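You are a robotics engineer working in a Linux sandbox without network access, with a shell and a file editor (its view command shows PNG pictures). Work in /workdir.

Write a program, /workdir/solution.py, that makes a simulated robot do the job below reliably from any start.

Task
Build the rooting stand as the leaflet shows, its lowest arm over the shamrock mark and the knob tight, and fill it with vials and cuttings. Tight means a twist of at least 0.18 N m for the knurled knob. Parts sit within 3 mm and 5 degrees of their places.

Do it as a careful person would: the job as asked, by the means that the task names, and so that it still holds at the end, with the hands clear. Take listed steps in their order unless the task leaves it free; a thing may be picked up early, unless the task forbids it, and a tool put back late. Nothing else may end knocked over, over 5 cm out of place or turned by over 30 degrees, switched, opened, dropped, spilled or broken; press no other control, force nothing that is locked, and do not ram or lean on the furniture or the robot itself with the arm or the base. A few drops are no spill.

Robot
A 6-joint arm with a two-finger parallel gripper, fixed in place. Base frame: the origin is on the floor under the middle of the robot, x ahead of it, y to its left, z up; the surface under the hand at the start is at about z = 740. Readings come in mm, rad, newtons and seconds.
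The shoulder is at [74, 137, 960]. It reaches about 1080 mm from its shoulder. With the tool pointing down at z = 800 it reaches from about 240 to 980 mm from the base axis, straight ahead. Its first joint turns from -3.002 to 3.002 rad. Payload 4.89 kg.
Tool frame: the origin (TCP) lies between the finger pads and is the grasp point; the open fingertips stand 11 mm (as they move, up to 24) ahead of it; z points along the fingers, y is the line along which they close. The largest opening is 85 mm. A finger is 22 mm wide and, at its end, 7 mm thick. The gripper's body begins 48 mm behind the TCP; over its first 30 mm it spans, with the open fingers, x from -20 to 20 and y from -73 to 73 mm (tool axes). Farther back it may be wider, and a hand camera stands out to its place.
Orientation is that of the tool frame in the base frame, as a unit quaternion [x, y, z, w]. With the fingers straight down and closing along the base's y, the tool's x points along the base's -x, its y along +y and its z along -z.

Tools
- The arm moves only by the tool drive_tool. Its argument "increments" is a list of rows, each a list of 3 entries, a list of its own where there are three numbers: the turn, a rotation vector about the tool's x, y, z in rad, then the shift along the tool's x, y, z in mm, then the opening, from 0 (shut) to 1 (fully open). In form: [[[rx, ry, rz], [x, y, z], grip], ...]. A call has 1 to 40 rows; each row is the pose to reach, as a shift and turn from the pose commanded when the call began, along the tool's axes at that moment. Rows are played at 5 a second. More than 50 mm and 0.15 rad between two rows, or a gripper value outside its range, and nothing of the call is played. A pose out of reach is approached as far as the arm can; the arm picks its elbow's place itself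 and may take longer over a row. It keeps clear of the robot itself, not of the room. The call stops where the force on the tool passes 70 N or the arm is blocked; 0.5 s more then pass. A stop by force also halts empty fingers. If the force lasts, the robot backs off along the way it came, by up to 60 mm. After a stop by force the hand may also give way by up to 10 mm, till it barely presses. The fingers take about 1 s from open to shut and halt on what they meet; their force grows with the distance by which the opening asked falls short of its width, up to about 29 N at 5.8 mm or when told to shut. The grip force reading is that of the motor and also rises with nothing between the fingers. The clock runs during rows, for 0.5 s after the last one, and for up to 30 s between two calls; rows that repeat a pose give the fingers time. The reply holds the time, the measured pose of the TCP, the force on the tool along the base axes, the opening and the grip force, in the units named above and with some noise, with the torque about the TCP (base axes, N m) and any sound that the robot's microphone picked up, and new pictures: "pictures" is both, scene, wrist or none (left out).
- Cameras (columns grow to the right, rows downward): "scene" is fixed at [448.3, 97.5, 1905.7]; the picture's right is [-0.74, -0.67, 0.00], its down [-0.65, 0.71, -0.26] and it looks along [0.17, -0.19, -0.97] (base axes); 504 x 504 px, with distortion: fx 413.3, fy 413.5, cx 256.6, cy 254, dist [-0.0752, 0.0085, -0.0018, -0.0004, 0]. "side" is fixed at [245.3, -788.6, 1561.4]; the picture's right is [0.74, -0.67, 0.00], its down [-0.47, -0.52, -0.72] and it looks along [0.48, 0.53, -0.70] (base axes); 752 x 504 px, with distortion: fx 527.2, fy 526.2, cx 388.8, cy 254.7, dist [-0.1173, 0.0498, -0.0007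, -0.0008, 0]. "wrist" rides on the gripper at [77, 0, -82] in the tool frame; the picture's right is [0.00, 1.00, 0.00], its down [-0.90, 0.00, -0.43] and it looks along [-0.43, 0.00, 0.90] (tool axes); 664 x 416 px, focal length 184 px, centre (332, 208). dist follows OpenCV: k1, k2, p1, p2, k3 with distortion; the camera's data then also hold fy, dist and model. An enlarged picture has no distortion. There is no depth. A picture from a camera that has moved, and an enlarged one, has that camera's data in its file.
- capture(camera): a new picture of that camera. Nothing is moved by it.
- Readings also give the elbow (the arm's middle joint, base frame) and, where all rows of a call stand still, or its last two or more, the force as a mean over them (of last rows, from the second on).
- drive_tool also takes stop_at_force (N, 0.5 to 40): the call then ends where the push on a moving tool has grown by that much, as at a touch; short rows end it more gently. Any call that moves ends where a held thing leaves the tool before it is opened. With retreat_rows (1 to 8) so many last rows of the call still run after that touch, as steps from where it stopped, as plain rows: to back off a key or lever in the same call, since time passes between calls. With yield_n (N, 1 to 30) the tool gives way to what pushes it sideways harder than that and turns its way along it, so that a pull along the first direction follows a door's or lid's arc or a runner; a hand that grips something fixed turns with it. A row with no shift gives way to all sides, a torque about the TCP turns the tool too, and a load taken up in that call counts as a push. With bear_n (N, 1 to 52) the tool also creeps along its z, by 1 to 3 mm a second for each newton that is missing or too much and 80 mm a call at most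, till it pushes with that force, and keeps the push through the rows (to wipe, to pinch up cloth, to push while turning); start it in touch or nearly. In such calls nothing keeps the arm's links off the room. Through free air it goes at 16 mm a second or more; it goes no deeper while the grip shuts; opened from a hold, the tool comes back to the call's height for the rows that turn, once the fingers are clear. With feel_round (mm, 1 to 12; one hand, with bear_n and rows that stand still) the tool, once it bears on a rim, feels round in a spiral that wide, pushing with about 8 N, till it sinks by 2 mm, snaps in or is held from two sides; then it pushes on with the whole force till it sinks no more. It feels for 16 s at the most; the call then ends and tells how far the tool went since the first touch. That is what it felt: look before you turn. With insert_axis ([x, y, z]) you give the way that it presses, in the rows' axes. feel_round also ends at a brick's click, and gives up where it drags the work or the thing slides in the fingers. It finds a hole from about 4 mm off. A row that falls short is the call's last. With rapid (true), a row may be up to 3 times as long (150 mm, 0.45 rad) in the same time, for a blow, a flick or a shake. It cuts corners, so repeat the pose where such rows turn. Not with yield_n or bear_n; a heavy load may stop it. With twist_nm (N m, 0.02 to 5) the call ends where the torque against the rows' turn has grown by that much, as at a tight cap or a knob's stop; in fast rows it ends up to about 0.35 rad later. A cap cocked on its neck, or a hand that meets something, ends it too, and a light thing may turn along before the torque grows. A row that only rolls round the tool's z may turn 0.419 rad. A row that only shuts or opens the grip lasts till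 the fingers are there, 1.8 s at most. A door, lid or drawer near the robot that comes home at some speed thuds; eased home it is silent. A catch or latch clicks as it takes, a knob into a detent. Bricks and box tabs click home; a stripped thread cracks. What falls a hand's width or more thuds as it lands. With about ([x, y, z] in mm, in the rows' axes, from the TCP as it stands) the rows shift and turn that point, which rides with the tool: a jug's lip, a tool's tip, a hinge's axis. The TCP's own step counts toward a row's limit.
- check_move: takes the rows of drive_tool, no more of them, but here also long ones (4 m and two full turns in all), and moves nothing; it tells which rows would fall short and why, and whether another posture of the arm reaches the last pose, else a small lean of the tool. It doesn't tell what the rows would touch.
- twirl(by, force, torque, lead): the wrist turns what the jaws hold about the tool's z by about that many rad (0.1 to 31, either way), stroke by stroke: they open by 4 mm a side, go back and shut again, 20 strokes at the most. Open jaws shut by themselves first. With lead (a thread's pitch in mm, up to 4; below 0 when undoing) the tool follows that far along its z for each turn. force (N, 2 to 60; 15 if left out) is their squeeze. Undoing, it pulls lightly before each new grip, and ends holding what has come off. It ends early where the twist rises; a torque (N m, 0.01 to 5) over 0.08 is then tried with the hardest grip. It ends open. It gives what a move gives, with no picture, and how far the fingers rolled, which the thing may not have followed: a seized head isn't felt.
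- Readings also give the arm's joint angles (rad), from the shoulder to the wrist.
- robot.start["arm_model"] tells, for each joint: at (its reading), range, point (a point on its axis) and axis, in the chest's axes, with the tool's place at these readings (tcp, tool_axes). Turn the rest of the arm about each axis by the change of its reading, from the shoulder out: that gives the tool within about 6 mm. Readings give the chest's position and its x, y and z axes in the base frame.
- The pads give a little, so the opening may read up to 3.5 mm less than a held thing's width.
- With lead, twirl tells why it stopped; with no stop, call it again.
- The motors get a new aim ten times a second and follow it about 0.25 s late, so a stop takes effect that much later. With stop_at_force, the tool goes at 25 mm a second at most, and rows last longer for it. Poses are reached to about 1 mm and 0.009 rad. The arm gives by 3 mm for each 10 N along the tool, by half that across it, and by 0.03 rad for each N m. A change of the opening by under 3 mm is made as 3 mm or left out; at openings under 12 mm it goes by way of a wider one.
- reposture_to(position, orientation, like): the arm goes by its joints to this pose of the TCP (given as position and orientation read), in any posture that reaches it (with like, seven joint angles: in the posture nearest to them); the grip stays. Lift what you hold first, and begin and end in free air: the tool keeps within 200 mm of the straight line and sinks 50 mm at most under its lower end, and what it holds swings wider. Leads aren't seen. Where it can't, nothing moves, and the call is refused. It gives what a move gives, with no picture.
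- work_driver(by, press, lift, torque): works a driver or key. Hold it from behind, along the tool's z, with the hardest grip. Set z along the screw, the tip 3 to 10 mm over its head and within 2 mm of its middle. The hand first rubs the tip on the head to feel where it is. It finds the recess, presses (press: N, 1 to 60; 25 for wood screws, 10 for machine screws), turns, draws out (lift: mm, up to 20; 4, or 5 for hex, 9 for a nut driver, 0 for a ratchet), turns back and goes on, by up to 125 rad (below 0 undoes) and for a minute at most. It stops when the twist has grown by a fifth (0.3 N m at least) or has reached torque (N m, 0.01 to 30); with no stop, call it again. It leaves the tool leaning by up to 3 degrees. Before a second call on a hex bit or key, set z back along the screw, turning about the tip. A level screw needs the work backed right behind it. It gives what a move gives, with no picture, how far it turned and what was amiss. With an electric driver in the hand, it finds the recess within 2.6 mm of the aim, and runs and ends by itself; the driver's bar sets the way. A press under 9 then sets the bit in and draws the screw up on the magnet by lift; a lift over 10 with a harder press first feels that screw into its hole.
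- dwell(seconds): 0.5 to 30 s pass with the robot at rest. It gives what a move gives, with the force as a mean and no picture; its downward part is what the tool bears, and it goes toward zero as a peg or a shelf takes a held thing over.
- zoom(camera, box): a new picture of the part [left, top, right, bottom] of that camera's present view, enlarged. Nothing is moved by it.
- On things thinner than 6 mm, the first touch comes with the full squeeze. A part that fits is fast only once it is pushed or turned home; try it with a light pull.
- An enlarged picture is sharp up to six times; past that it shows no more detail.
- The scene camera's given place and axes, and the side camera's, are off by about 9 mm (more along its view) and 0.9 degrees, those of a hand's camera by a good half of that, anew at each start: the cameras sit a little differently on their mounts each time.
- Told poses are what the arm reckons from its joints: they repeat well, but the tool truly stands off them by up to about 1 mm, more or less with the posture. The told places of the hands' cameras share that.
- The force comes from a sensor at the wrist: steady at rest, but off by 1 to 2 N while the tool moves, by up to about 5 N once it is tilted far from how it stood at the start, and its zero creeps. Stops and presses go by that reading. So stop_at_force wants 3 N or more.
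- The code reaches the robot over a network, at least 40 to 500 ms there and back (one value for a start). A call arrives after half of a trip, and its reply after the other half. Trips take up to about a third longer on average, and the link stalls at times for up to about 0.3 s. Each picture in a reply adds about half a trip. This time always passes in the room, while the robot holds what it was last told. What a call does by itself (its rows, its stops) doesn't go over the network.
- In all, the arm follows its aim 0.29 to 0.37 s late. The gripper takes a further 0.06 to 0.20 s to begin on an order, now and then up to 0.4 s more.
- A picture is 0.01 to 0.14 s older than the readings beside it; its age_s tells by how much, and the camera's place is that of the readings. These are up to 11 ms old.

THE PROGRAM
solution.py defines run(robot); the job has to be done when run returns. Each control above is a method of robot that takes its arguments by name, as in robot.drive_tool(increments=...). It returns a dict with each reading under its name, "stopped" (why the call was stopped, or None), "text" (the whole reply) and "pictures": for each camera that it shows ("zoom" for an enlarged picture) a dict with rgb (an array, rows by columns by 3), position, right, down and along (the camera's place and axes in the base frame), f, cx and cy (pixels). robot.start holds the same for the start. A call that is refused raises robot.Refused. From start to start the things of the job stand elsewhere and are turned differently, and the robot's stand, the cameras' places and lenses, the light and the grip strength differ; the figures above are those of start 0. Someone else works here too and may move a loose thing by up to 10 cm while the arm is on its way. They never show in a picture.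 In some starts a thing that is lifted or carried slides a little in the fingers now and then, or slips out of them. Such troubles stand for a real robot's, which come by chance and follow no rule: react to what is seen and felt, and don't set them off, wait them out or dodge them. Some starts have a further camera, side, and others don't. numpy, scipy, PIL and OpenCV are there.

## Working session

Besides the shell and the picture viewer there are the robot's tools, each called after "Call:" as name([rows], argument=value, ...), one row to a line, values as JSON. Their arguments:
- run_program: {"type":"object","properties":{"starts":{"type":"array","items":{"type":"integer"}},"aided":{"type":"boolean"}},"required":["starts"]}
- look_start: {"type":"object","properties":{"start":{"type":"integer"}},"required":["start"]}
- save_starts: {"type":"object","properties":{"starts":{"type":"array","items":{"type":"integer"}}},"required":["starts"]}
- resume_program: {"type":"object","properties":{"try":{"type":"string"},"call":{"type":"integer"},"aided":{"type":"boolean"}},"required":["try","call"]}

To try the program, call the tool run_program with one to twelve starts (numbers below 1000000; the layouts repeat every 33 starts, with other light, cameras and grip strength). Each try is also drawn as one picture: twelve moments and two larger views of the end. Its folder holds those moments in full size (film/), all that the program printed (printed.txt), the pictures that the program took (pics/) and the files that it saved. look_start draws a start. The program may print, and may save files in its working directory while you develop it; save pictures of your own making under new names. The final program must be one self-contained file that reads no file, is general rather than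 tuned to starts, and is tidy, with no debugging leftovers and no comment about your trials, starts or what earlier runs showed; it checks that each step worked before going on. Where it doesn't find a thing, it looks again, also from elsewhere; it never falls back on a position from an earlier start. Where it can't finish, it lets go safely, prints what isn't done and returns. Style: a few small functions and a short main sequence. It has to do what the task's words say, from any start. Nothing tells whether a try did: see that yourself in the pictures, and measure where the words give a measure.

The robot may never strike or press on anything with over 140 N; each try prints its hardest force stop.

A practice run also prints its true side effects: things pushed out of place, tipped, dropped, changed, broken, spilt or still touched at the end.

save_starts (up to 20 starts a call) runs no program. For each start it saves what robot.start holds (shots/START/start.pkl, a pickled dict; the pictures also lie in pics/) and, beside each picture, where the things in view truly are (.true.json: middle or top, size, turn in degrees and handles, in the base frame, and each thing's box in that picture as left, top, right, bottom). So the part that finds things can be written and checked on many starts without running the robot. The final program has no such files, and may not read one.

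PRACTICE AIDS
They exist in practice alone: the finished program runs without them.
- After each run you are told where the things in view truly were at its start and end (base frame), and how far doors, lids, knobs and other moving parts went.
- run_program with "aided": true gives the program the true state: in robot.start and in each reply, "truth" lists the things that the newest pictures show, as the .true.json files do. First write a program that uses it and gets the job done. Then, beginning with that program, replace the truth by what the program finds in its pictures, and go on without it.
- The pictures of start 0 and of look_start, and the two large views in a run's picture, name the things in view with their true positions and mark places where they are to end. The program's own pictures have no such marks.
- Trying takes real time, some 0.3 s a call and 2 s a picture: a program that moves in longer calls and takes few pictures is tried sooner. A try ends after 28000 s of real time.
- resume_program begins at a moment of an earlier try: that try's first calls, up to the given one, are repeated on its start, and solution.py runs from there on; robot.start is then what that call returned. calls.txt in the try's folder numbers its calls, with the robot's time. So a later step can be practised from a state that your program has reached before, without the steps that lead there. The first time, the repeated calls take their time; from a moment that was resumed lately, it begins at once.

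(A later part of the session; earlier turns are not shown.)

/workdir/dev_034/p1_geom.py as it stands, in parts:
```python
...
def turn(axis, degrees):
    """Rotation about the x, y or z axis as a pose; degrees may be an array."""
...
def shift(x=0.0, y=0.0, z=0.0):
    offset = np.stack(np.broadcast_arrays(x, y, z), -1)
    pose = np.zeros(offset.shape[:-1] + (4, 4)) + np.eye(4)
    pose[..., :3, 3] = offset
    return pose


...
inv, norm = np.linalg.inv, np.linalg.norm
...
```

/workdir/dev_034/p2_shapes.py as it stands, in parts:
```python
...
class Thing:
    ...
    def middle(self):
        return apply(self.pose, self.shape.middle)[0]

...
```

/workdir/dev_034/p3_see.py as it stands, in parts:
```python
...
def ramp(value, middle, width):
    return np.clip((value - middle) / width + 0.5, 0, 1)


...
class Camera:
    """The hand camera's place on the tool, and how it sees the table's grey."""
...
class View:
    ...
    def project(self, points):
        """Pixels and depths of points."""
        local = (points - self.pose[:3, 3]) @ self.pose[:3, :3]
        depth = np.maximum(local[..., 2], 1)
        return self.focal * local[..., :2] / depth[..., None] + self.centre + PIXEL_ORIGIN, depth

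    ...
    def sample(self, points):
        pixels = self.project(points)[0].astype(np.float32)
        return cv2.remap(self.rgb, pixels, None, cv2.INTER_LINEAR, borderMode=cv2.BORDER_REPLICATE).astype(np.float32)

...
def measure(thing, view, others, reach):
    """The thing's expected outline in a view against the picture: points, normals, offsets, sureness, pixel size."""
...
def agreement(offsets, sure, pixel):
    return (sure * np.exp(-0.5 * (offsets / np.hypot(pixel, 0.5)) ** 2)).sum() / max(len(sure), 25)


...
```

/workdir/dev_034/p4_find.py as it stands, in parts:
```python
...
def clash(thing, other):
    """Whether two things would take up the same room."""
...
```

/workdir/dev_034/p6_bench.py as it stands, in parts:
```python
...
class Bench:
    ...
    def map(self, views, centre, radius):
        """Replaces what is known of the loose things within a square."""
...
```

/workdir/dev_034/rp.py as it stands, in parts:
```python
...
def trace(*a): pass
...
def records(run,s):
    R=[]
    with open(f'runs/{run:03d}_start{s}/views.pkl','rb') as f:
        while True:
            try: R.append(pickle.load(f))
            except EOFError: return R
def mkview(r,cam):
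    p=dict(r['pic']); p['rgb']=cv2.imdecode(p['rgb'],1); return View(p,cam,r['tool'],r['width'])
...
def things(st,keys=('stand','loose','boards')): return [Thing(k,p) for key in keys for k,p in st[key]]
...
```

```bash
cd /workdir && cat dev/p6_bench.py dev/p7_plan.py
```

```text
# ---------------------------------------------------------------- keeping track of the table

RACKS = ("tall rack", "low rack")
PARTS = ("arm", "collar", "washer", "sleeve", "spacer", "knob", "vial")
LEAFLET_TOP = 260


class Bench:
    """What is known of the table: the stand (foot first), the loose things and the leaflet."""

    def __init__(self, hand):
        self.hand, self.level, self.stand, self.loose, self.boards, self.failed = hand, 740.0, [], [], None, []
        scene = hand.robot.start["pictures"]["scene"]
        aim = scene["position"] + np.multiply(scene["along"], (self.level - scene["position"][2]) / scene["along"][2])
        self.facing = np.clip(bearing(aim - hand.arm.shoulder), -62, 62)
        self.centre, self.sways = self.polar(self.facing, 600, 0)[:3, 3], itertools.cycle((0, 9, -9, 20, -20))

    @property
    def things(self):
        return [*self.stand, *self.loose, *(self.boards or ())]

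    @property
    def screens(self):
        return self.things + self.hand.held

    @property
    def firm(self):
        """The stand's parts that keep their shape and place; arms droop until the knob clamps them."""
        clamped = any(part.kind == "knob" for part in self.stand)
        return [part for part in self.stand if part.kind not in CUTTINGS and (clamped or part.kind != "arm")]

    def room(self, without=None):
        floor = self.level + (LEAFLET_TOP if self.boards is None else 0)
        return Room(self.hand.arm, [thing for thing in self.things if thing is not without], floor)

    def neighbours(self, things):
        """The other parts and cuttings that lie close to some things, the nearest first."""
        around = Room(self.hand.arm, things, self.level).tree
        gaps = {other: around.query(other.cloud)[0].min() for other in self.loose if other.kind not in RACKS}
        return [other for other in sorted(gaps, key=gaps.get) if gaps[other] < 50 and other not in things]

    def distrust(self, tools):
        """A cost for tool poses near those that have failed."""
        total = np.zeros(len(tools))
        for pose in self.failed:
            near = norm(tools[:, :3, 3] - pose[:3, 3], axis=1) < 25
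            total += 2.0 * near * ramp((tools[:, :3, :3] * pose[:3, :3]).sum((1, 2)), 2.8, 0.3)
        return total

    def polar(self, azimuth, radius, height):
        return shift(*self.hand.arm.shoulder[:2], self.level + height) @ turn("z", azimuth) @ shift(radius)

    def first_free(self, poses, gap=5):
        """The first of some poses at which the hand stands free, or None."""
        gaps = self.room().gaps(np.array(poses), self.hand.span, self.hand.load)[0]
        return poses[np.argmax(gaps > gap)] if gaps.max() > gap else None

    def vantage(self, options, points, gap, screens=()):
        """Of some poses, each with a cost, the free one that best shows the points, or None."""
        options = sorted(options, key=lambda option: option[1] - 200 * self.hand.sees(option[0], points, screens))
        return self.first_free([pose for pose, _ in options], gap)

    def travel(self, pose):
        """Goes to a pose; a long way leads over whatever may have been put on the table meanwhile."""
        hand = self.hand
        hang = max([55] + [hand.pose[2, 3] - thing.cloud[:, 2].min() for thing in hand.held])
        tallest = SHAPES["foot" if len(self.stand) == 1 else "vial"].high[2]
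        far = norm(pose[:2, 3] - hand.pose[:2, 3]) > 110
        hand.glide(self.room().route(hand.pose, pose, hand.span, hand.load, self.level + (tallest + hang + 20) * far))

    def visit(self, poses, *aim):
        """Views from those of the poses that can be reached."""
        views = []
        for pose in poses:
            if self.first_free([pose]) is not None:
                with contextlib.suppress(Blocked):
                    self.travel(pose)
                    views.append(self.hand.shoot(*aim))
        if not views:
            raise Setback("there is no place to look from")
        return views

    def survey_views(self):
        """Views of the whole table, from other places each time."""
        facing = self.facing + next(self.sways)
        rings = ((480, 180, 0, (-51, -17, 17, 51)), (720, 180, -5, (46, 23, 0, -23, -46)),
                 (800, 20, 10, (-40, -20, 0, 20, 40)))
        return self.visit([self.polar(facing + azimuth, radius, 370) @ pointing(heading, tilt)
                           for radius, heading, tilt, azimuths in rings for azimuth in azimuths])

    def round_views(self, centre, distance, radius, count=6):
        """Views of a centre, with the camera aimed at it from several sides."""
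        azimuth, poses = bearing(centre - self.hand.arm.shoulder), []
        for heading, tilts in ((60, (45, 60)), (90, (0, 25)), (135, (-5, -20)), (180, (0, -20)), (270, (0, 25)), (300, (45, 60))):
            lenses = pointing(azimuth + heading, np.array(tilts)) @ self.hand.camera.mount
            lenses[:, :3, 3] = centre - distance * lenses[:, :3, 2]
            poses.append(self.first_free(lenses @ inv(self.hand.camera.mount)))
        poses = [pose for pose in poses if pose is not None]
        return self.visit([poses[k] for k in np.unique(np.arange(count) * len(poses) // count) if poses], centre, radius)

    def learn_grey(self, views, centre):
        points = centre + np.insert(np.stack(grid(*[np.arange(-250, 250, 8.0)] * 2), -1), 2, 0, axis=1)[None]
        self.hand.camera.grey = np.median(np.vstack([tint(view.sample(points))[view.shows(points)] for view in views]), 0)

    def get_bearings(self):
        """Finds the foot and the camera's true place, then maps everything."""
        hand = self.hand
        hand.set_fingers(OPEN)
        views = self.survey_views()
        self.learn_grey(views, self.centre)
        foot = find_foot(Patch(views, self.centre, 600, self.level))
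        if foot is None:
            raise Setback("the foot is not to be seen")
        close = self.round_views(foot.middle, 335, 125)
        self.learn_grey(close, foot.pose[:3, 3])
        foot = find_foot(Patch(close, foot.middle, 220, self.level)) or foot
        for some in (close, close + views):
            calibrate(hand.camera, foot, some)
        fit(foot, close, (3, 3, 1, 0.01, 0.01, 3), reaches=(2, 1))
        trace("calibrated", foot.support, foot.pose[:3, 3], unscrew(inv(Camera().mount) @ hand.camera.mount), "facing", self.facing)  # dev
        if foot.support < 0.65:
            raise Setback("the foot's pictures do not agree")
        self.level, self.stand = foot.pose[2, 3], [foot]
        self.boards = [board for board in [find_leaflet(views + close, self.level)] if board]
        self.map(views + close, self.centre, 720)

    def map(self, views, centre, radius):
        """Replaces what is known of the loose things within a square."""
        whole = radius > 500
        self.loose = [thing for thing in self.loose if abs(thing.middle - centre)[:2].max() > radius - 50
                      or thing.kind in RACKS and not whole and self.is_there([thing], views)]
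        patch = Patch(views, centre, radius, self.level, self.boards)
        for kinds in (RACKS, PARTS, CUTTINGS):
            self.loose += detect(kinds, patch, self.things)
        if whole:
            self.spots = patch.points[::10, ::10][ndimage.minimum_filter(patch.grey, 45)[::10, ::10] > 0.5]
        trace("map", [(thing.kind, thing.middle.round(), round(thing.support, 2)) for thing in self.things if abs(thing.middle - centre)[:2].max() < radius])  # dev

    def is_there(self, parts, views):
        """False if the views show that a thing, made of these parts, has gone from its place."""
        sure = np.hstack([measure(part, view, set(self.screens) - {part}, 2.5)[3] for part in parts for view in views])
        return len(sure) < 30 or sure.mean() > 0.35

    def stand_is_there(self, views):
        return self.is_there([part for part in self.stand if part.kind in ("foot", "arm")], views)

    def rescan(self, centre):
        """Looks anew at what lies around a place."""
        centre = np.r_[centre[:2], self.level]
        views = self.round_views(centre, 380, 230, 4)
        if not self.stand_is_there(views):
            self.find_stand()
        self.map(views, centre, 210)

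    def survey(self):
        """Looks anew at the whole table."""
        views = self.survey_views()
        if not self.stand_is_there(views):
            self.find_stand()
        self.map(views, self.centre, 720)

    def find_stand(self):
        """Finds the stand after it has been moved."""
        views = self.round_views(self.stand[0].middle, 400, 210)
        foot = find_foot(Patch(views, self.stand[0].middle, 260, self.level, self.hand.held), self.stand)
        if foot is None or foot.support < 0.5:
            raise Setback("the stand is not to be seen")
        move = foot.pose @ inv(self.stand[0].pose)
        trace("stand moved", foot.support, foot.pose[:3, 3], unscrew(inv(self.stand[0].pose) @ foot.pose))  # dev
        for part in self.stand:
            part.pose = move @ part.pose

    def check_stand(self, in_place):
        """Unless the stand is in place, finds it and calls for a new plan."""
        if not in_place:
            self.find_stand()
            raise Setback("the stand has been moved")

    def refit_stand(self, views):
        """Corrects small errors in the stand's pose; tells whether it then matches the views."""
        (foot, *firm), before = self.firm, self.stand[0].pose
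        fit(foot, views, (3, 3, 0.3, 0.01, 0.01, 0.7), self.screens, (6, 3, 2, 1), firm)
        for part in set(self.stand[1:]) - set(firm):
            part.pose = foot.pose @ inv(before) @ part.pose
        trace("stand", foot.support, unscrew(inv(before) @ foot.pose)[:3], np.degrees(unscrew(inv(before) @ foot.pose)[5]))  # dev
        return foot.support > 0.18


# ---------------------------------------------------------------- choosing grips

BACK = 45.0     # how far from a thing the hand stands before and after gripping it
DETOUR = 12.0   # the cost of putting a thing down for another grip


def pad_chord(grip, width, wall):
    """How much of the wall's line of contact is sure to lie on the pads."""
    heights = np.arange(wall[0], wall[1], 0.25)
    lines = np.stack(np.broadcast_arrays(np.array([[-1.0], [1.0]]), 0, heights), -1)
    x, _, z = np.moveaxis(apply(inv(grip), lines), -1, 0)
    return 0.25 * ((abs(x) < 11) & (z < fingertip(width)) & (z > fingertip(width) - 36)).all(0).sum()


def arm_spots(askew):
    """Where the fingers may close on an arm, squarely or askew, and at what cost."""
    if not askew:
        return [(shift(place), place / 40) for place in range(0, 61, 15)]
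    return [(shift(36 + place, place * skew / 165) @ turn("z", skew), abs(skew) / 5)
            for place in (-26, 0, 26) for skew in (-60, -45, -30, -15, 15, 30, 45, 60) if place or abs(skew) < 60]


class Hold:
    """The grips for a kind of thing as tool poses in its frame, the best first.

    The pads close across width on the wall between two heights, their lowest corner at one of the given heights.
    A cutting's soft plug is only just squeezed. Grips that are askew only serve to fetch an arm closer.
    """

    def __init__(self, kind, width, wall, heights, best_tilts, spare=SPARE, askew=False):
        self.width, self.opening, self.askew, options = width, width + spare, askew, []
        self.shut = width - (1.3 if kind in CUTTINGS else 9)
        self.spins = turn("z", np.arange(0, 360, 360 if kind == "arm" else 12))
        for tilt, height, depth in itertools.product(range(-126, 127, 9), heights, (0, -3, -6, 4)):
            side = 1 if tilt >= 0 else -1
            corner = shift(side * (min(0.23 * (abs(tilt) - 48), 9) + depth), 0, height)
            grip = corner @ pointing(0, tilt) @ shift(11 * side, 0, -fingertip(width))
            chord, cost = pad_chord(grip, width, wall), abs(np.subtract(best_tilts, tilt)).min() / 50
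            if kind == "arm" and depth == 0:
                options += [(spot @ turn("z", way) @ grip, cost + extra) for spot, extra in arm_spots(askew) for way in (0, 180)]
            elif kind != "arm" and chord >= 3:
                options.append((grip, cost + 8 / min(chord, 12) + ((depth / 3) ** 2 if kind in CUTTINGS else abs(depth) / 8)))
        grips, costs = map(np.array, zip(*options))
        spheres = hand_spheres(self.opening if askew else width)
        squeeze = spheres[:, 3] - cKDTree(SHAPES[kind].cloud).query(apply(grips, spheres[:, :3]))[0]
        costs += np.clip(squeeze - 0.7, 0, None).sum(1) / 3
        self.grips, self.costs = grips[np.argsort(costs)], np.sort(costs)


GRIPS = {"collar": (44, (0, 6.5), [1.5], [54]), "washer": (31.6, (1, 8), [1.5], [45]),
         "spacer": (28, (1, 15), [3], [50]), "sleeve": (28, (1, 39), [14, 24], [54]),
         "knob": (31.6, (0, 17), [6], [0]), "arm": (35.6, (0, 12), [1.5], [45]), "vial": (30, (60, 72), [62], [0]),
         "spider": (26, (0, 13.5), [2], [-72, 85]), "purple": (26, (0, 13.5), [2], [-72, 85])}
HOLDS = {kind: Hold(kind, *grip) for kind, grip in GRIPS.items()}
REVERSIBLE = ("sleeve", "spacer", "washer", "arm")


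class Step:
    """A thing to put on the stand: its seat on an earlier step's thing, and how far above the seat it comes free."""

    def __init__(self, kind, host, seat, way):
        self.kind, self.host, self.seat, self.way = kind, host, seat, way
        self.thing, self.tries = None, 0

    @property
    def target(self):
        return self.host.thing.pose @ self.seat


def raised(poses, height):
    return shift(z=height) @ poses


def backed(poses, way=BACK):
    return poses @ shift(z=-way)


def frames_of(thing):
    """The poses that describe a thing equally well; the first spin has the y axis level."""
    poses = [thing.pose]
    if thing.kind in REVERSIBLE and thing.pose[2, 2] < 0.7:
        poses.append(thing.pose @ shift(z=thing.shape.high[2]) @ turn("x", 180))
    if thing.kind != "arm":
        poses = [pose @ turn("z", bearing(pose[2, :2])) for pose in poses]
    return np.vstack([pose @ HOLDS[thing.kind].spins for pose in poses])


def holds_for(kind):
    """The usual grips, then those of last resort."""
    yield HOLDS[kind]
    yield Hold(kind, *GRIPS[kind], spare=6)
    if kind == "arm":
        yield Hold(kind, *GRIPS[kind][:2], [3], [45], spare=49, askew=True)


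def pick_costs(bench, room, hold, tools, gap=0.3):
    stages = [(tools, hold.width)] + [(backed(tools, way), hold.opening) for way in (0, 20, BACK)]
    return room.cost(stages + [(raised(tools, height), hold.width) for height in (20, BACK)], gap) + bench.distrust(tools)


def place_costs(bench, room, step, tools, gap=0.3):
    width = HOLDS[step.kind].width
    stages = [(raised(tools, height), width) for height in np.linspace(0, step.way + 15, 3 + int(step.way / 40))]
    costs = room.cost(stages + [(backed(tools, way), width + SPARE) for way in (0, 20, BACK)], gap)
    if step.kind == "knob":
        costs[(norm(tools[:, :2, 3] - step.target[:2, 3], axis=1) > 2.5) | (tools[:, 2, 2] > -0.997)] = np.inf
    return costs + bench.distrust(tools)


def pairs(frames, grips):
    return (frames[:, None] @ grips).reshape(-1, 4, 4)


def choose_pick(bench, things, hold, step):
    """The cost, thing, frame and grip of the best way to take one of some things, for a step or for none."""
    room, best, placing = bench.room(), (np.inf, None, None, None), np.zeros(1)
    rooms = [bench.room(without=thing) for thing in things]
    for first in range(0, len(hold.grips), 10):
        grips, costs = hold.grips[first:first + 10], hold.costs[first:first + 10]
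        if costs[0] + 1 > best[0]:
            break
        if step:
            placing = place_costs(bench, room, step, pairs(step.target @ hold.spins, grips)).reshape(-1, len(grips)).min(0)
        for thing, around in zip(things, rooms):
            frames = frames_of(thing)
            totals = pick_costs(bench, around, hold, pairs(frames, grips)).reshape(-1, len(grips))
            totals += costs + np.minimum(placing, DETOUR) + 20 * max(0.7 - thing.support, 0)
            i, j = np.unravel_index(totals.argmin(), totals.shape)
            if totals[i, j] < best[0]:
                best = (totals[i, j], thing, frames[i], grips[j])
                note = (thing.kind, thing.middle.round(), "cost", best[0], "grip", costs[j], "place", placing[j % len(placing)], "tilt", round(bearing([-grips[j, 2, 2], grips[j, 2, 0]])), "at", grips[j, :3, 3].round())  # dev
    if best[1]: trace("choice", *note)  # dev
    return best
```

```bash
cd /workdir && cat dev/p8_act.py dev/p9_job.py dev/main.py
```

```text
# ---------------------------------------------------------------- handling things

TIGHT = 0.18    # N m
PITCH = 2.0


def second_look(bench, thing, tool):
    """A pose above and behind a tool pose that shows a thing well and from another angle, or None."""
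    def sight(pose):
        ray = thing.middle - (pose @ bench.hand.camera.mount)[:3, 3]
        return ray / norm(ray)

    options = []
    for (rise, back), x, y in itertools.product(((80, 0), (50, 40), (0, 80), (0, 40)), (-70, 0), (-100, -50, 0, 50, 100)):
        pose = raised(tool @ shift(x, y, -back), rise)
        options.append((pose, -200 * min(norm(sight(pose) - sight(tool)), 0.45) - rise / 3))
    points = np.vstack([solid.corners for solid in thing.shape.solids if solid.crisp])
    return bench.vantage(options, apply(thing.pose, points[::3]), 20, set(bench.things) - {thing})


def home_in(bench, thing, grip, hold):
    """Brings the open hand in front of a loose thing, measuring its pose on the way."""
    hand, before, views = bench.hand, thing.middle, []
    hover = second_look(bench, thing, backed(thing.pose @ grip))
    near = [other for other in bench.loose if other.kind not in CUTTINGS and norm(other.middle - before) < 120]
    for stop, radius, reaches in ((hover, 120, (6, 3, 1)), (None, thing.shape.radius + 10, (4, 2, 1))):
        bench.travel(backed(thing.pose @ grip) if stop is None else stop)
        views.append(hand.shoot(thing.middle, radius))
        settle(thing, views, bench.things, bench.level, reaches)
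        trace("homing", thing.support, support(thing, views[-1], bench.things), thing.middle - before, [other.kind for other in near if not bench.is_there([other], views[-1:])])  # dev
        if (support(thing, views[-1], bench.things) < 0.3 or norm(thing.middle - before) > 8
                or not all(bench.is_there([other], views[-1:]) for other in near)):
            bench.rescan(before)
            raise Setback("things are not where they were")
        if np.isinf(pick_costs(bench, bench.room(without=thing), hold, thing.pose @ grip[None], -0.7)):
            raise Setback("the grip is not free after all")


def take(bench, thing, grip, hold):
    """Grips a loose thing and lifts it."""
    hand = bench.hand
    bench.failed.append(thing.pose @ grip)
    hand.opening = hold.opening
    home_in(bench, thing, grip, hold)
    tool = thing.pose @ grip
    hand.move(backed(tool, 30))
    hand.feel(tool, 4, 5)
    if norm(hand.pose[:3, 3] - tool[:3, 3]) < 3:
        (hand.pinch if thing.kind in CUTTINGS else hand.set_fingers)(hold.shut)
    if not -5.5 < hand.width - hold.width < (30 if hold.askew else 3):
        hand.set_fingers(hold.opening)
        hand.move(backed(hand.pose), step=10)
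        bench.rescan(thing.middle)
        raise Setback("the grip missed")
    bench.loose.remove(thing)
    hand.load = Thing(thing.kind, inv(hand.pose) @ thing.pose)
    if hold.askew:
        hand.load.pose @= shift(*grip[:2, 3]) @ turn("z", bearing(grip[:2, 1]) % 180 - 90) @ shift(-grip[0, 3])
    hand.feel(raised(hand.pose, BACK), 5, 12)
    hand.measure_load()
    bench.failed.pop()


def fetch(bench, step):
    """Takes up a thing for a step, or else one that lies in its way."""
    wanted = [thing for thing in bench.loose if thing.kind == step.kind]
    direct = ((wanted, hold, None if hold.askew else step) for hold in holds_for(step.kind))
    aside = (([other], HOLDS[other.kind], None) for other in bench.neighbours(wanted))
    for things, hold, purpose in itertools.chain(direct, aside):
        _, thing, frame, grip = choose_pick(bench, things, hold, purpose)
        if thing is not None:
            thing.pose, step.tries = frame, 2 if purpose else 0
            return take(bench, thing, grip, hold)
    bench.survey()
    raise Setback("none is to be seen or reached")


def let_go(hand):
    if hand.load:
        hand.unload()
    hand.set_fingers(hand.opening)
    hand.move(backed(hand.pose), step=10)


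def put_down(bench):
    """Lays the held thing on a free spot within easy reach."""
    hand, room, kind = bench.hand, bench.room(), bench.hand.load.kind
    clear = room.tree.query(bench.spots)[0]
    spots = bench.spots[np.argsort(abs(norm(bench.spots - hand.arm.shoulder, axis=1) - 600) - 2 * np.minimum(clear, 130))]
    frames, costs = [], []
    for (k, tilt), drop in itertools.product(enumerate(RESTS.get(kind, (83,))), (0, 4, 8)):
        spins = HOLDS[kind].spins if tilt % 180 else np.eye(4)[None]
        frames.append(pairs(pairs(shift(*spots[:40:8].T), turn("z", np.arange(0, 360, 30))),
                            raised(resting(kind, tilt), drop) @ spins))
        costs += [3 * k + drop] * len(frames[-1])
    frames = np.vstack(frames)
    costs = costs + pick_costs(bench, room, HOLDS[kind], frames @ inv(hand.load.pose))
    trace("put down", kind, frames[costs.argmin()][:3, 3], costs.min())  # dev
    if np.isinf(costs.min()):
        raise Setback("there is no way to put it down")
    tool = frames[costs.argmin()] @ inv(hand.load.pose)
    bench.travel(raised(tool, BACK))
    hand.feel(raised(tool, -12), 3, 4)
    let_go(hand)


def seating(bench, step):
    """The best tool pose that puts the held thing on its seat, or None."""
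    tools = step.target @ HOLDS[step.kind].spins @ inv(bench.hand.load.pose)
    turning = 3 - (tools[:, :3, :3] * bench.hand.pose[:3, :3]).sum((1, 2))
    costs = place_costs(bench, bench.room(), step, tools, -1.9) + 0.1 * turning
    return tools[costs.argmin()] if np.isfinite(costs.min()) else None


def line_up(bench, step, tool):
    """Carries the held thing over its seat and measures both."""
    hand, foot, host = bench.hand, bench.stand[0], step.host.thing
    rise = max(part.cloud[:, 2].max() for part in bench.stand) + 20 - Thing(step.kind, step.target).cloud[:, 2].min()
    if rise > step.way + 35 and bench.first_free([raised(tool, rise)]) is not None:
        bench.travel(raised(tool, rise))
        bench.check_stand(bench.stand_is_there([hand.shoot(foot.middle, 130)]))
    entry, sides = apply(step.target, circle(12, step.way + SHAPES[step.kind].low[2])), []
    for side in (-45, 45):
        options = [(raised(tool, step.way + up) @ shift(0, side, -back), abs(up - 20) + back)
                   for up in (-10, 20, 45, 70, 110) for back in (20, 60, 100)]
        sides.append(bench.vantage(options, entry, 15))
    sides = [pose for pose in sides if pose is not None] or [raised(tool, step.way + 30)]
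    views = bench.visit(sides, entry.mean(0) - 30 * UP, 75, True)
    bench.check_stand(bench.stand_is_there(views) and bench.refit_stand(views))
    if host is not foot:
        before = host.pose  # dev
        fit(host, views, (1.5, 1.5, 0.5, 0.5, 0.5, 1.5), bench.screens, (3, 2, 1))
        trace("host", host.support, unscrew(inv(before) @ host.pose)[:3], np.degrees(unscrew(inv(before) @ host.pose)[3:]))  # dev
    hand.measure_load(views)


def slide_home(hand, tool, way):
    """Lowers the held thing to the pose that seats it, giving way to what it rubs on; tells whether it got there."""
    idle, aside, delicate = hand.force, np.zeros(3), hand.load.kind in CUTTINGS
    for force in (3.5, 3.5) if delicate else (5, 5, 7, 9, 11):
        height = hand.pose[2, 3] - tool[2, 3]
        stops = [(way + 4, 5), (max(min(height, way - 26), 6), 2), (6, 5), (1.7 if delicate else -2.5, 1.2)]
        path = [hand.pose]
        for end, pace in stops:
            if end < height:
                path += line(path[-1], shift(*aside) @ raised(tool, end), pace)
        hand.play(path[1:], stop_at_force=force)
        trace("slid", hand.pose[:3, 3] - tool[:3, 3], hand.force - idle)  # dev
        if hand.pose[2, 3] - tool[2, 3] < (4 if delicate else 2):
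            return True
        aside = (hand.pose[:3, 3] - tool[:3, 3] + 0.15 * (hand.force - idle)) * (1, 1, 0)
        hand.play([shift(*aside) @ raised(tool, hand.pose[2, 3] - tool[2, 3] + 1)] * 2)
    return hand.pose[2, 3] - tool[2, 3] < 4


def tighten(hand):
    """Turns the seated knob on, with a push that keeps the foot from turning along; returns the twist reached."""
    hand.move(hand.pose @ turn("z", -70))
    twists = [hand.twist]
    hand.set_fingers(HOLDS["knob"].shut)
    while len(twists) < 17 and twists[-1] - twists[0] < TIGHT + 0.08:
        hand.drive(np.outer((0.025, 0.05, 0.075, 0.075), np.eye(6)[5]), bear_n=8)
        twists.append(hand.twist)
    trace("tighten", twists, hand.force, hand.squeeze, hand.pose[:3, 3])  # dev
    print("twist", round(max(twists) - twists[0], 2), len(twists))  # dev
    hand.set_fingers(HOLDS["knob"].opening)
    return max(twists) - twists[0]


def screw_home(hand, tool, way):
    """Sets the knob on the stud and turns it until it is tight; tells whether it got on."""
    hand.feel(raised(tool, way + 4), 4, 4)
    hand.feel(raised(tool, way - 8), 1, 4)
    if hand.pose[2, 3] - tool[2, 3] > way + 4:
        return False
    hand.unload()
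    for _ in range(8):
        reply = hand.note(hand.robot.twirl(by=31, force=20, torque=0.08, lead=PITCH))
        trace("twirl", reply["text"].split("chest axes")[-1][50:].replace("\n", " | "), hand.pose[:3, 3] - tool[:3, 3])  # dev
        if reply["stopped"] and tighten(hand) > TIGHT + 0.04:
            return True
        if hand.pose[2, 3] < tool[2, 3] - 1:
            hand.move(raised(hand.pose, tool[2, 3] + 3 - hand.pose[2, 3]))
    let_go(hand)
    raise Unfinished("the knob does not get tight")


def deliver(bench, step):
    """Puts the held thing on its seat, or else down on the table for another grip."""
    hand, tool = bench.hand, seating(bench, step) if step.tries else None
    if tool is not None:
        line_up(bench, step, tool)
        tool = seating(bench, step)
    if tool is None:
        return put_down(bench)
    step.tries -= 1
    bench.travel(raised(tool, step.way + 22))
    if not (screw_home if step.kind == "knob" else slide_home)(hand, tool, step.way):
        bench.failed.append(tool)
        hand.feel(raised(hand.pose, step.way + 25 - (hand.pose[2, 3] - tool[2, 3])), 5, 15)
        if not step.tries:
            bench.find_stand()
        raise Setback("it did not go home")
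    let_go(hand)


def is_seated(bench, step, views):
    """Whether the views show the step's thing at its seat."""
    thing = fit(Thing(step.kind, step.target), views, (1.5, 1.5, 2, 3, 3, 3), set(bench.things) - {step.thing}, (4, 2, 1))
    off = unscrew(inv(step.target) @ thing.pose)
    leaves = apply(thing.pose, np.outer((25, 30, 35, 40), UP))[None]
    leafy = step.kind in CUTTINGS and vote(views, leaves, thing.shape.solids[-1].colour).mean() > 0.8
    trace("seated", step.kind, len(views), thing.support, off[:3], np.degrees(off[3:]))  # dev
    return thing.support > (0.2 if leafy else 0.35) and norm(off[:3]) < 4


def account_for(bench, step):
    """Finds the thing that has left the fingers: on its seat, or else on the table."""
    hand, seated = bench.hand, Thing(step.kind, step.target)
    aim = seated.middle, seated.shape.radius + 20
    if norm((hand.lost.middle - seated.middle)[:2]) < 25:
        if is_seated(bench, step, [hand.shoot(*aim)]):
            step.thing = seated
        else:
            bench.stand.append(seated)
            try:
                views = bench.round_views(seated.middle, 240, 70, 4)
            finally:
                bench.stand.remove(seated)
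            step.thing = seated if is_seated(bench, step, views) else None
    if step.thing:
        bench.stand.append(seated)
    else:
        bench.rescan(hand.lost.middle)
    hand.lost = None


def do_step(bench, step):
    hand, trouble = bench.hand, "no grip suits its seat"
    for attempt in range(20):
        trace("STEP", len(bench.stand) - 1, step.kind, attempt)  # dev
        try:
            if not hand.load and not hand.lost:
                fetch(bench, step)
            if hand.load:
                deliver(bench, step)
            account_for(bench, step)
        except Setback as setback:
            trouble = setback
            trace("SETBACK", trouble)  # dev
            print(len(bench.stand) - 1, step.kind, trouble)  # dev
        if step.thing:
            return
    raise Unfinished(f"{step.kind}: {trouble}")


# ---------------------------------------------------------------- the job

# From the foot up: each part, the height of its seat over the table, and its turn from the shamrock.
STACK = (("collar", 26, 0), ("sleeve", 38, 0), ("arm", 78, 0), ("spacer", 90, 0), ("arm", 106, 90),
         ("spacer", 118, 0), ("arm", 134, 180), ("spacer", 146, 0), ("arm", 162, 270), ("washer", 174, 0),
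         ("knob", 183, 0))


def leaflet_steps(foot):
    """The stack from the foot up, then a vial in each arm, then a cutting in each vial."""
    base = Step("foot", None, None, 0)
    base.thing = foot
    stack = [Step(kind, base, shift(z=height) @ turn("z", yaw), foot.shape.high[2] - height) for kind, height, yaw in STACK]
    vials = [Step("vial", arm, shift(75, 0, -48), 60) for arm in stack if arm.kind == "arm"]
    return stack + vials + [Step(kind, vial, shift(z=72), 33) for kind, vial in zip(CUTTINGS * 2, vials)]


def explore(bench):
    """Maps the table and returns the foot."""
    for _ in range(4):
        try:
            bench.get_bearings()
            return bench.stand[0]
        except Setback as setback:
            trouble = setback
            trace("SETBACK", trouble)  # dev
    raise Unfinished(trouble)


def review(bench, steps):
    """Looks the filled stand over, and puts back any cutting that is no longer in place, and its vial."""
    views = bench.round_views(bench.stand[0].middle + 40 * UP, 330, 160)
    bench.refit_stand(views)
    for cutting in [step for step in steps if step.kind in CUTTINGS and not is_seated(bench, step, views)]:
        bench.stand = [part for part in bench.stand if part not in (cutting.thing, cutting.host.thing)]
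        for step in (cutting.host, cutting):
            bench.hand.lost, step.thing = step.thing, None
            do_step(bench, step)


def withdraw(bench):
    """Lays down what is held and takes the hand clear of the table."""
    with contextlib.suppress(Setback):
        if bench.hand.load:
            put_down(bench)
    with contextlib.suppress(Setback):
        if bench.hand.load:
            let_go(bench.hand)
        bench.travel(bench.polar(bench.facing, 480, 420) @ pointing(180, 0))


def run(robot):
    global _BENCH  # dev
    bench, steps = Bench(Hand(robot)), []
    _BENCH = bench  # dev
    try:
        steps = leaflet_steps(explore(bench))
        for step in steps:
            do_step(bench, step)
        review(bench, steps)
        print("The stand is built and filled.")
    except (Unfinished, Setback, robot.Refused) as reason:
        missing = ", ".join(step.kind for step in steps if not step.thing) or "the check of the stand"
        print(f"Stopped, as {reason}. Not done: {missing if steps else 'the whole job'}.")
    withdraw(bench)
```

```bash
cd /workdir && cat dev/rp.py dev/t5.py dev/t25.py dev/show.py; ls runs | tail -30; nproc; df -h . | tail -1
```

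```text
import glob, os
def trace(*a): pass
def keep(*a): pass
for f in sorted(glob.glob('dev/p[1-9]_*.py'))+['dev/dbg.py']: exec(compile(open(f).read(),f,'exec'))
def records(run,s):
    R=[]
    with open(f'runs/{run:03d}_start{s}/views.pkl','rb') as f:
        while True:
            try: R.append(pickle.load(f))
            except EOFError: return R
def mkview(r,cam):
    p=dict(r['pic']); p['rgb']=cv2.imdecode(p['rgb'],1); return View(p,cam,r['tool'],r['width'])
def start_of(s): return pickle.load(open(f'shots/{s if s<20 else 0}/start.pkl','rb'))
def load(run,s):
    R=records(run,s); cam=Camera(); cam.mount,cam.grey=R[-1]['mount'],R[-1]['grey']
    return R,cam,[mkview(r,cam) for r in R]
def things(st,keys=('stand','loose','boards')): return [Thing(k,p) for key in keys for k,p in st[key]]
def truth(s):
    T={}
    for f in glob.glob(f'shots/{s%33}/pics/*.true.json'):
        for t in json.load(open(f))['things']: T[(t['name'],round(t['centre'][0]/10),round(t['centre'][1]/10))]=t
    return list(T.values())
exec(open('dev/rp.py').read())
class FakeRobot: pass
def fake_bench(run,s,rec=-1):
    R=records(run,s); rb=FakeRobot(); rb.start=start_of(s); b=Bench(Hand(rb)); st=R[rec]['state']
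    b.level=st['level']; b.stand,b.loose,b.boards=(things(st,(k,)) for k in ('stand','loose','boards'))
    for t in b.things: t.support=.8
    return b
STACK=[("collar",26,0),("sleeve",38,0),("arm",78,0),("spacer",90,0),("arm",106,90),("spacer",118,0),("arm",134,180),("spacer",146,0),("arm",162,270),("washer",174,0),("knob",183,0)]
def mksteps(foot):
    base=Step('foot',None,None,0); base.thing=foot
    st=[Step(k,base,shift(z=h)@turn('z',y),195.5-h) for k,h,y in STACK]
    vi=[Step('vial',a,shift(75,0,-48),60) for a in st if a.kind=='arm']
    return st+vi+[Step(k,v,shift(z=72),33) for k,v in zip(CUTTINGS*2,vi)]
if len(sys.argv)>1 and sys.argv[0].endswith('t5.py'):
  print({k:len(h.grips) for k,h in HOLDS.items()})
  for a in sys.argv[1:]:
    run,s=map(int,a.split(':')); b=fake_bench(run,s); out=[]; t0=time.time()
    for step in mksteps(b.stand[0]):
        log=[]; trace=lambda *a: log.append(a)
        c,t,fr,gr=choose_pick(b,step)
        if t is None: out.append(step.kind+':none'+str([(int(norm(t.middle[:2]-(60,0))),int((bearing(t.pose[:3,0 if t.kind=='arm' else 2])-bearing(t.middle-(60,0,0))+180)%360-180)) for t in b.loose if t.kind==step.kind])); step.thing=Thing(step.kind,step.target); continue
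        l=log[-1]
        c>5 and out.append('%s%d %.1f/%.1f t%d r%d'%(step.kind,len(b.stand),c,l[8],l[10],norm(t.middle[:2]-(60,0))))
        b.loose.remove(t); step.thing=Thing(step.kind,step.target); b.stand.append(step.thing)
    print(s,'%ds'%(time.time()-t0),' | '.join(out),flush=True)
import re,glob,sys,numpy as np
from collections import defaultdict
rows=defaultdict(list)
for f in sorted(sum([glob.glob(f'runs/{r}_start*/trace.txt') for r in sys.argv[1:]],[])):
    cur=None
    for l in open(f):
        m=re.search(r'choice (\w+) .*tilt (-?\d+) at (.*)',l)
        if m: cur=dict(kind=m[1],tilt=int(m[2]),at=m[3],d=[],slid=[],f=f[5:16]); continue
        if cur is None: continue
        if l[5:].startswith('load'):
            v=[float(x) for x in re.findall(r'-?\d+\.?\d*',l[5:])]; cur['d'].append(v)
        if l[5:].startswith('slid'):
            v=[float(x) for x in re.findall(r'-?\d+\.?\d*',l[5:])]; cur['slid'].append(v[2])
            if len(cur['slid'])==1: cur['tot']=np.sum(cur['d'],0); cur['n']=len(cur['d']); rows[cur['kind']].append(cur)
np.set_printoptions(precision=2,suppress=True,linewidth=200)
for k,R in rows.items():
    T=np.array([r['tot'][2:] for r in R]); print(k,len(R),'median',np.median(T,0),'mad',1.48*np.median(abs(T-np.median(T,0)),0))
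for r in sorted(rows['arm'],key=lambda r:r['tot'][6]): print(r['f'],r['tilt'],r['at'],[(d[6]) for d in r['d'][:r['n']]],r['tot'][[2,4]],r['slid'])
exec(open('dev/rp.py').read())
def show(run,s,n,R=None,reach=1.5):
    R=R or records(run,s); r=R[n]; cam=Camera(); cam.mount,cam.grey=r['mount'],r['grey']; v=mkview(r,cam)
    T=things(r['state'])+([Thing(r['load'][0],r['tool']@r['load'][1])] if r['load'] else [])
    im=overlay(v,[t for t in T if t.kind!='leaflet'],reach,1,T); cv2.putText(im,f'{s}:{n}',(5,20),0,.7,(255,255,0),2); return im
if sys.argv[0].endswith('show.py'):
    ims=[]; C={}
    for a in sys.argv[2:]:
        s,ns=a.split(':'); R=records(int(sys.argv[1]),int(s)); ims+=[show(0,s,int(n),R) for n in ns.split(',')]
    sheet(ims,'pics/a.png',3 if len(ims)!=4 else 2)
032_start2
032_start3
032_start5
032_start6
032_start7
032_start8
033_start0
033_start1
033_start12
033_start13
033_start15
033_start18
033_start19
033_start2
033_start3
033_start4
033_start8
033_start9
034_start10
034_start11
034_start13
034_start14
034_start16
034_start17
034_start18
034_start5
034_start6
034_start7
034_start8
034_start9
2
/dev/vda        252G  9.0G   73G  12% /
```

```bash
cd /workdir && grep -v "  play" runs/034_start14/trace.txt | grep -n "STEP\|SETBACK\|homing\|view\|choice" | sed -n 1,140p | cut -c1-200
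```

```text
1:   6 view 0
2:   9 view 1
3:  13 view 2
4:  16 view 3
5:  19 view 4
6:  21 view 5
7:  24 view 6
8:  28 view 7
9:  31 view 8
10:  37 view 9
11:  39 view 10
12:  43 view 11
13:  46 view 12
14:  49 view 13
15:  56 view 14
16:  59 view 15
17:  61 view 16
18:  64 view 17
19:  67 view 18
20:  70 view 19
23: 458 STEP 0 collar 0
24: 459 choice collar [648.0, -157.0, 746.0] cost 3.37 grip 2.46 place 0.25 tilt 54 at [-10.0, 0.0, 23.0]
25: 478 view 20
26: 478 homing 0.74 0.74 [-0.2, -0.32, 0.02] []
27: 480 view 21
28: 480 homing 0.71 0.66 [-0.28, -0.27, 0.09] []
29: 490 view 22
31: 499 view 23
35: 523 view 24
37: 523 STEP 1 sleeve 0
38: 523 choice sleeve [902.0, 105.0, 760.0] cost 0.79 grip 0.67 place 0.11 tilt 54 at [-11.0, 0.0, 47.0]
40: 529 view 25
41: 529 homing 0.93 0.92 [-0.58, -0.2, -0.01] []
42: 531 view 26
43: 531 homing 0.90 0.89 [-0.39, 0.1, -0.09] []
44: 541 view 27
46: 548 view 28
47: 551 view 29
51: 575 view 30
53: 575 STEP 2 arm 0
54: 575 choice arm [736.0, -76.0, 746.0] cost 2.29 grip 1.80 place 0.27 tilt -45 at [9.0, 0.0, 26.0]
55: 582 view 31
56: 582 homing 0.91 0.91 [-0.01, 0.2, -0.08] []
57: 585 view 32
58: 585 homing 0.90 0.89 [0.04, 0.14, -0.36] []
59: 595 view 33
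61: 604 view 34
62: 609 view 35
66: 635 view 36
68: 635 STEP 3 spacer 0
69: 635 choice spacer [783.0, 84.0, 748.0] cost 1.03 grip 0.88 place 0.11 tilt 45 at [-10.0, 0.0, 28.0]
71: 641 view 37
72: 641 homing 0.93 0.93 [-0.8, -0.1, 0.0] []
73: 643 view 38
74: 643 homing 0.87 0.90 [-0.71, 0.18, -0.03] []
75: 651 view 39
77: 658 view 40
81: 679 view 41
83: 679 STEP 4 arm 0
84: 680 choice arm [870.0, 6.0, 746.0] cost 0.18 grip 0.00 place 0.01 tilt 45 at [9.0, -0.0, 26.0]
85: 686 view 42
86: 686 homing 0.89 0.89 [-0.02, 0.46, -0.09] []
87: 688 view 43
88: 688 homing 0.91 0.95 [-0.02, 0.16, -0.18] []
89: 697 view 44
91: 711 view 45
92: 714 view 46
96: 733 view 47
98: 733 STEP 5 spacer 0
99: 734 choice spacer [545.0, -69.0, 748.0] cost 0.99 grip 0.88 place 0.07 tilt 45 at [-10.0, 0.0, 28.0]
100: 738 view 48
101: 738 homing 0.96 0.96 [-0.07, 0.5, 0.0] []
102: 740 view 49
103: 740 homing 0.89 0.86 [-0.07, 0.43, 0.03] []
104: 750 view 50
106: 755 view 51
107: 759 view 52
111: 780 view 53
113: 780 STEP 6 arm 0
114: 780 choice arm [1087.0, -296.0, 746.0] cost 2.76 grip 1.80 place 0.00 tilt -45 at [-9.0, -0.0, 26.0]
115: 784 view 54
116: 785 homing 0.83 0.82 [-0.13, 0.49, 0.01] []
117: 787 view 55
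118: 787 homing 0.58 0.18 [-0.1, 0.5, -0.02] [arm]
119: 789 view 56
121: 790 SETBACK things are not where they were
122: 790 STEP 6 arm 1
123: 790 choice arm [977.0, -84.0, 746.0] cost 4.43 grip 2.22 place 0.00 tilt 9 at [62.0, -0.0, 26.0]
124: 796 view 57
125: 796 homing 0.90 0.90 [-0.84, -0.3, -0.07] []
126: 796 SETBACK the grip is not free after all
127: 796 STEP 6 arm 2
128: 796 choice arm [1087.0, -296.0, 746.0] cost 5.53 grip 1.80 place 0.00 tilt -45 at [-9.0, -0.0, 26.0]
129: 800 view 58
130: 801 homing 0.83 0.82 [-0.1, -0.04, -0.01] []
131: 802 view 59
132: 803 homing 0.57 0.18 [0.02, -0.17, 0.01] [arm]
133: 805 view 60
135: 806 SETBACK things are not where they were
136: 806 STEP 6 arm 3
137: 806 choice arm [1087.0, -295.0, 746.0] cost 6.74 grip 1.80 place 0.00 tilt -45 at [-9.0, -0.0, 26.0]
138: 809 view 61
139: 809 homing 0.80 0.80 [0.04, -0.51, 0.01] []
140: 811 view 62
141: 811 homing 0.57 0.20 [0.13, -0.59, 0.03] [arm]
142: 814 view 63
144: 815 SETBACK things are not where they were
145: 815 STEP 6 arm 4
146: 815 choice arm [1087.0, -295.0, 746.0] cost 8.73 grip 1.80 place 0.00 tilt -45 at [-9.0, -0.0, 26.0]
147: 818 view 64
148: 818 homing 0.80 0.80 [0.46, -0.28, -0.0] []
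149: 820 view 65
150: 821 homing 0.58 0.21 [0.65, -0.47, 0.04] []
151: 823 view 66
153: 824 SETBACK things are not where they were
154: 824 STEP 6 arm 5
155: 824 choice arm [1087.0, -296.0, 746.0] cost 10.75 grip 1.80 place 0.00 tilt -45 at [-9.0, -0.0, 26.0]
156: 827 view 67
157: 827 homing 0.83 0.83 [0.28, 0.03, -0.0] []
158: 829 view 68
159: 829 homing 0.57 0.18 [0.41, -0.1, 0.03] [arm]
160: 832 view 69
162: 833 SETBACK things are not where they were
163: 833 STEP 6 arm 6
164: 833 choice arm [1087.0, -296.0, 746.0] cost 13.36 grip 1.80 place 0.00 tilt -45 at [-9.0, -0.0, 26.0]
165: 836 view 70
166: 836 homing 0.83 0.81 [0.21, 0.11, -0.01] []
167: 838 view 71
168: 838 homing 0.58 0.18 [0.31, 0.05, -0.03] [arm]
169: 840 view 72
171: 842 SETBACK things are not where they were
172: 842 STEP 6 arm 7
173: 842 choice arm [976.0, -84.0, 746.0] cost 13.41 grip 1.26 place inf tilt -18 at [4.0, 0.0, 27.0]
174: 844 view 73
175: 845 homing 0.90 0.91 [0.77, 0.16, -0.06] []
176: 846 view 74
177: 846 homing 0.87 0.83 [0.45, -0.06, -0.04] []
178: 855 view 75
181: 871 view 76
182: 874 view 77
```

```bash
cd /workdir && cat dev/sub.py && python3 dev/show.py 34 14:54,55,56,65 && cat > dev/t26.py <<'EOF'
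exec(open('dev/rp.py').read())
import re
_fe=find_edges
PLAIN=[False]
def find_edges(view, points, normals, colour, reach):
    if not PLAIN[0]: return _fe(view, points, normals, colour, reach)
    pixel = view.project(points)[1] / view.focal
    step = np.maximum(reach / 9, 0.8 * pixel)
    offsets = np.arange(-13, 14) * step[:, None]
    rgb = view.sample(points[:, None] + offsets[..., None] * normals[:, None])
    slope = norm(rgb[:, 4:-2] - rgb[:, 2:-4], axis=-1)
    gate = np.ones_like(slope)
    window = np.exp(-0.5 * (offsets[:, 3:-3] / np.maximum(reach, 2.5 * pixel)[:, None]) ** 2)
    rows, best = np.arange(len(points)), (np.sqrt(slope) * gate * window)[:, 1:-1].argmax(1) + 1
    before, at, after = (slope[rows, best + k] for k in (-1, 0, 1))
    fraction = np.clip(0.5 * (after - before) / np.maximum(2 * at - before - after, 1e-3), -0.7, 0.7)
    return (best - 10 + fraction) * step, ramp(gate[rows, best], 0.25, 0.5) * ramp(at, 5, 6), pixel
def both(t,v,T):
    out=[]
    for p,reach in ((0,1.5),(1,4)):
        PLAIN[0]=p; out.append(agreement(*measure(t,v,T,reach)[2:]))
    return out
rng=np.random.default_rng(0); A=[];B=[]
for s in map(int,sys.argv[2:]):
    run=int(sys.argv[1]); R=records(run,s); L=[l for l in open(f'runs/{run:03d}_start{s}/trace.txt') if 'play' not in l]
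    mid=None
    for i,l in enumerate(L):
        m=re.search(r'choice (\w+) \[([^\]]*)\]',l)
        if m: kind=m[1]; mid=np.array([float(x) for x in m[2].split(',')])
        if l[5:].startswith('homing'):
            n=int(L[i-1].split()[-1]); r=R[n]; cam=Camera(); cam.mount,cam.grey=r['mount'],r['grey']; v=mkview(r,cam)
            T=things(r['state']); t=min((x for x in T if x.kind==kind),key=lambda x:norm(x.middle-mid)); O=[x for x in T if x is not t]
            a=both(t,v,O); A.append((s,n,kind,*a))
            for k in range(4):
                d=rng.normal(size=2); d*=rng.uniform(15,80)/norm(d)
                u=Thing(t.kind,shift(*t.middle[:2]+d)@turn('z',rng.uniform(-25,25))@shift(*-t.middle[:2])@t.pose)
                if any(clash(u,o) for o in O): continue
                B.append((s,n,kind,*both(u,v,O)))
for k in sorted({a[2] for a in A}):
    a=np.array([x[3:] for x in A if x[2]==k]); b=np.array([x[3:] for x in B if x[2]==k])
    print(k,len(a),'true col',np.percentile(a[:,0],(0,10,50)).round(2),'plain',np.percentile(a[:,1],(0,10,50)).round(2),'| false col',np.percentile(b[:,0],(50,95,100)).round(2),'plain',np.percentile(b[:,1],(50,95,100)).round(2))
print([ (x[0],x[1],x[2],round(x[3],2),round(x[4],2)) for x in A if x[3]<0.35])
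EOF
time python3 dev/t26.py 34 14 7 13 9 8 5 16 17
```

```text
def sub(f,*pairs):
    f='/workdir/dev/'+f; s=open(f).read()
    for a,b in pairs:
        assert s.count(a)==1,(f,a,s.count(a)); s=s.replace(a,b)
    open(f,'w').write(s)
arm 93 true col [0.   0.46 0.81] plain [0.14 0.42 0.62] | false col [0.02 0.09 0.23] plain [0.13 0.21 0.28]
collar 18 true col [0.26 0.31 0.6 ] plain [0.25 0.28 0.42] | false col [0.   0.06 0.09] plain [0.11 0.2  0.29]
knob 18 true col [0.24 0.33 0.6 ] plain [0.39 0.49 0.65] | false col [0.   0.02 0.04] plain [0.09 0.24 0.29]
purple 39 true col [0.06 0.36 0.72] plain [0.19 0.3  0.69] | false col [0.   0.05 0.15] plain [0.13 0.3  0.45]
sleeve 21 true col [0.   0.4  0.81] plain [0.03 0.37 0.81] | false col [0.   0.03 0.23] plain [0.1  0.22 0.28]
spacer 48 true col [0.37 0.48 0.82] plain [0.35 0.45 0.71] | false col [0.   0.04 0.12] plain [0.07 0.21 0.32]
spider 38 true col [0.   0.3  0.72] plain [0.07 0.27 0.64] | false col [0.   0.05 0.19] plain [0.12 0.31 0.41]
vial 66 true col [0.45 0.57 0.74] plain [0.45 0.52 0.67] | false col [0.   0.03 0.09] plain [0.12 0.21 0.33]
washer 16 true col [0.57 0.61 0.73] plain [0.44 0.45 0.62] | false col [0.   0.08 0.08] plain [0.1  0.2  0.22]
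[(14, 55, 'arm', np.float64(0.19), np.float64(0.52)), (14, 59, 'arm', np.float64(0.19), np.float64(0.55)), (14, 62, 'arm', np.float64(0.19), np.float64(0.58)), (14, 65, 'arm', np.float64(0.19), np.float64(0.66)), (14, 68, 'arm', np.float64(0.16), np.float64(0.61)), (14, 71, 'arm', np.float64(0.18), np.float64(0.56)), (14, 161, 'spider', np.float64(0.32), np.float64(0.29)), (7, 21, 'collar', np.float64(0.3), np.float64(0.26)), (7, 61, 'arm', np.float64(0.0), np.float64(0.14)), (7, 145, 'spider', np.float64(0.33), np.float64(0.28)), (13, 81, 'knob', np.float64(0.31), np.float64(0.49)), (13, 129, 'spider', np.float64(0.22), np.float64(0.25)), (9, 26, 'sleeve', np.float64(0.0), np.float64(0.03)), (9, 92, 'knob', np.float64(0.34), np.float64(0.49)), (9, 139, 'purple', np.float64(0.35), np.float64(0.3)), (9, 145, 'spider', np.float64(0.06), np.float64(0.22)), (8, 36, 'sleeve', np.float64(0.0), np.float64(0.03)), (8, 96, 'knob', np.float64(0.24), np.float64(0.39)), (8, 157, 'purple', np.float64(0.06), np.float64(0.25)), (8, 163, 'purple', np.float64(0.2), np.float64(0.19)), (5, 20, 'collar', np.float64(0.26), np.float64(0.29)), (5, 26, 'collar', np.float64(0.31), np.float64(0.25)), (5, 134, 'spider', np.float64(0.0), np.float64(0.07)), (16, 131, 'purple', np.float64(0.33), np.float64(0.24)), (16, 138, 'spider', np.float64(0.31), np.float64(0.38)), (17, 122, 'spider', np.float64(0.28), np.float64(0.24))]
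real	0m18.573s
user	0m17.995s
sys	0m0.721s
```

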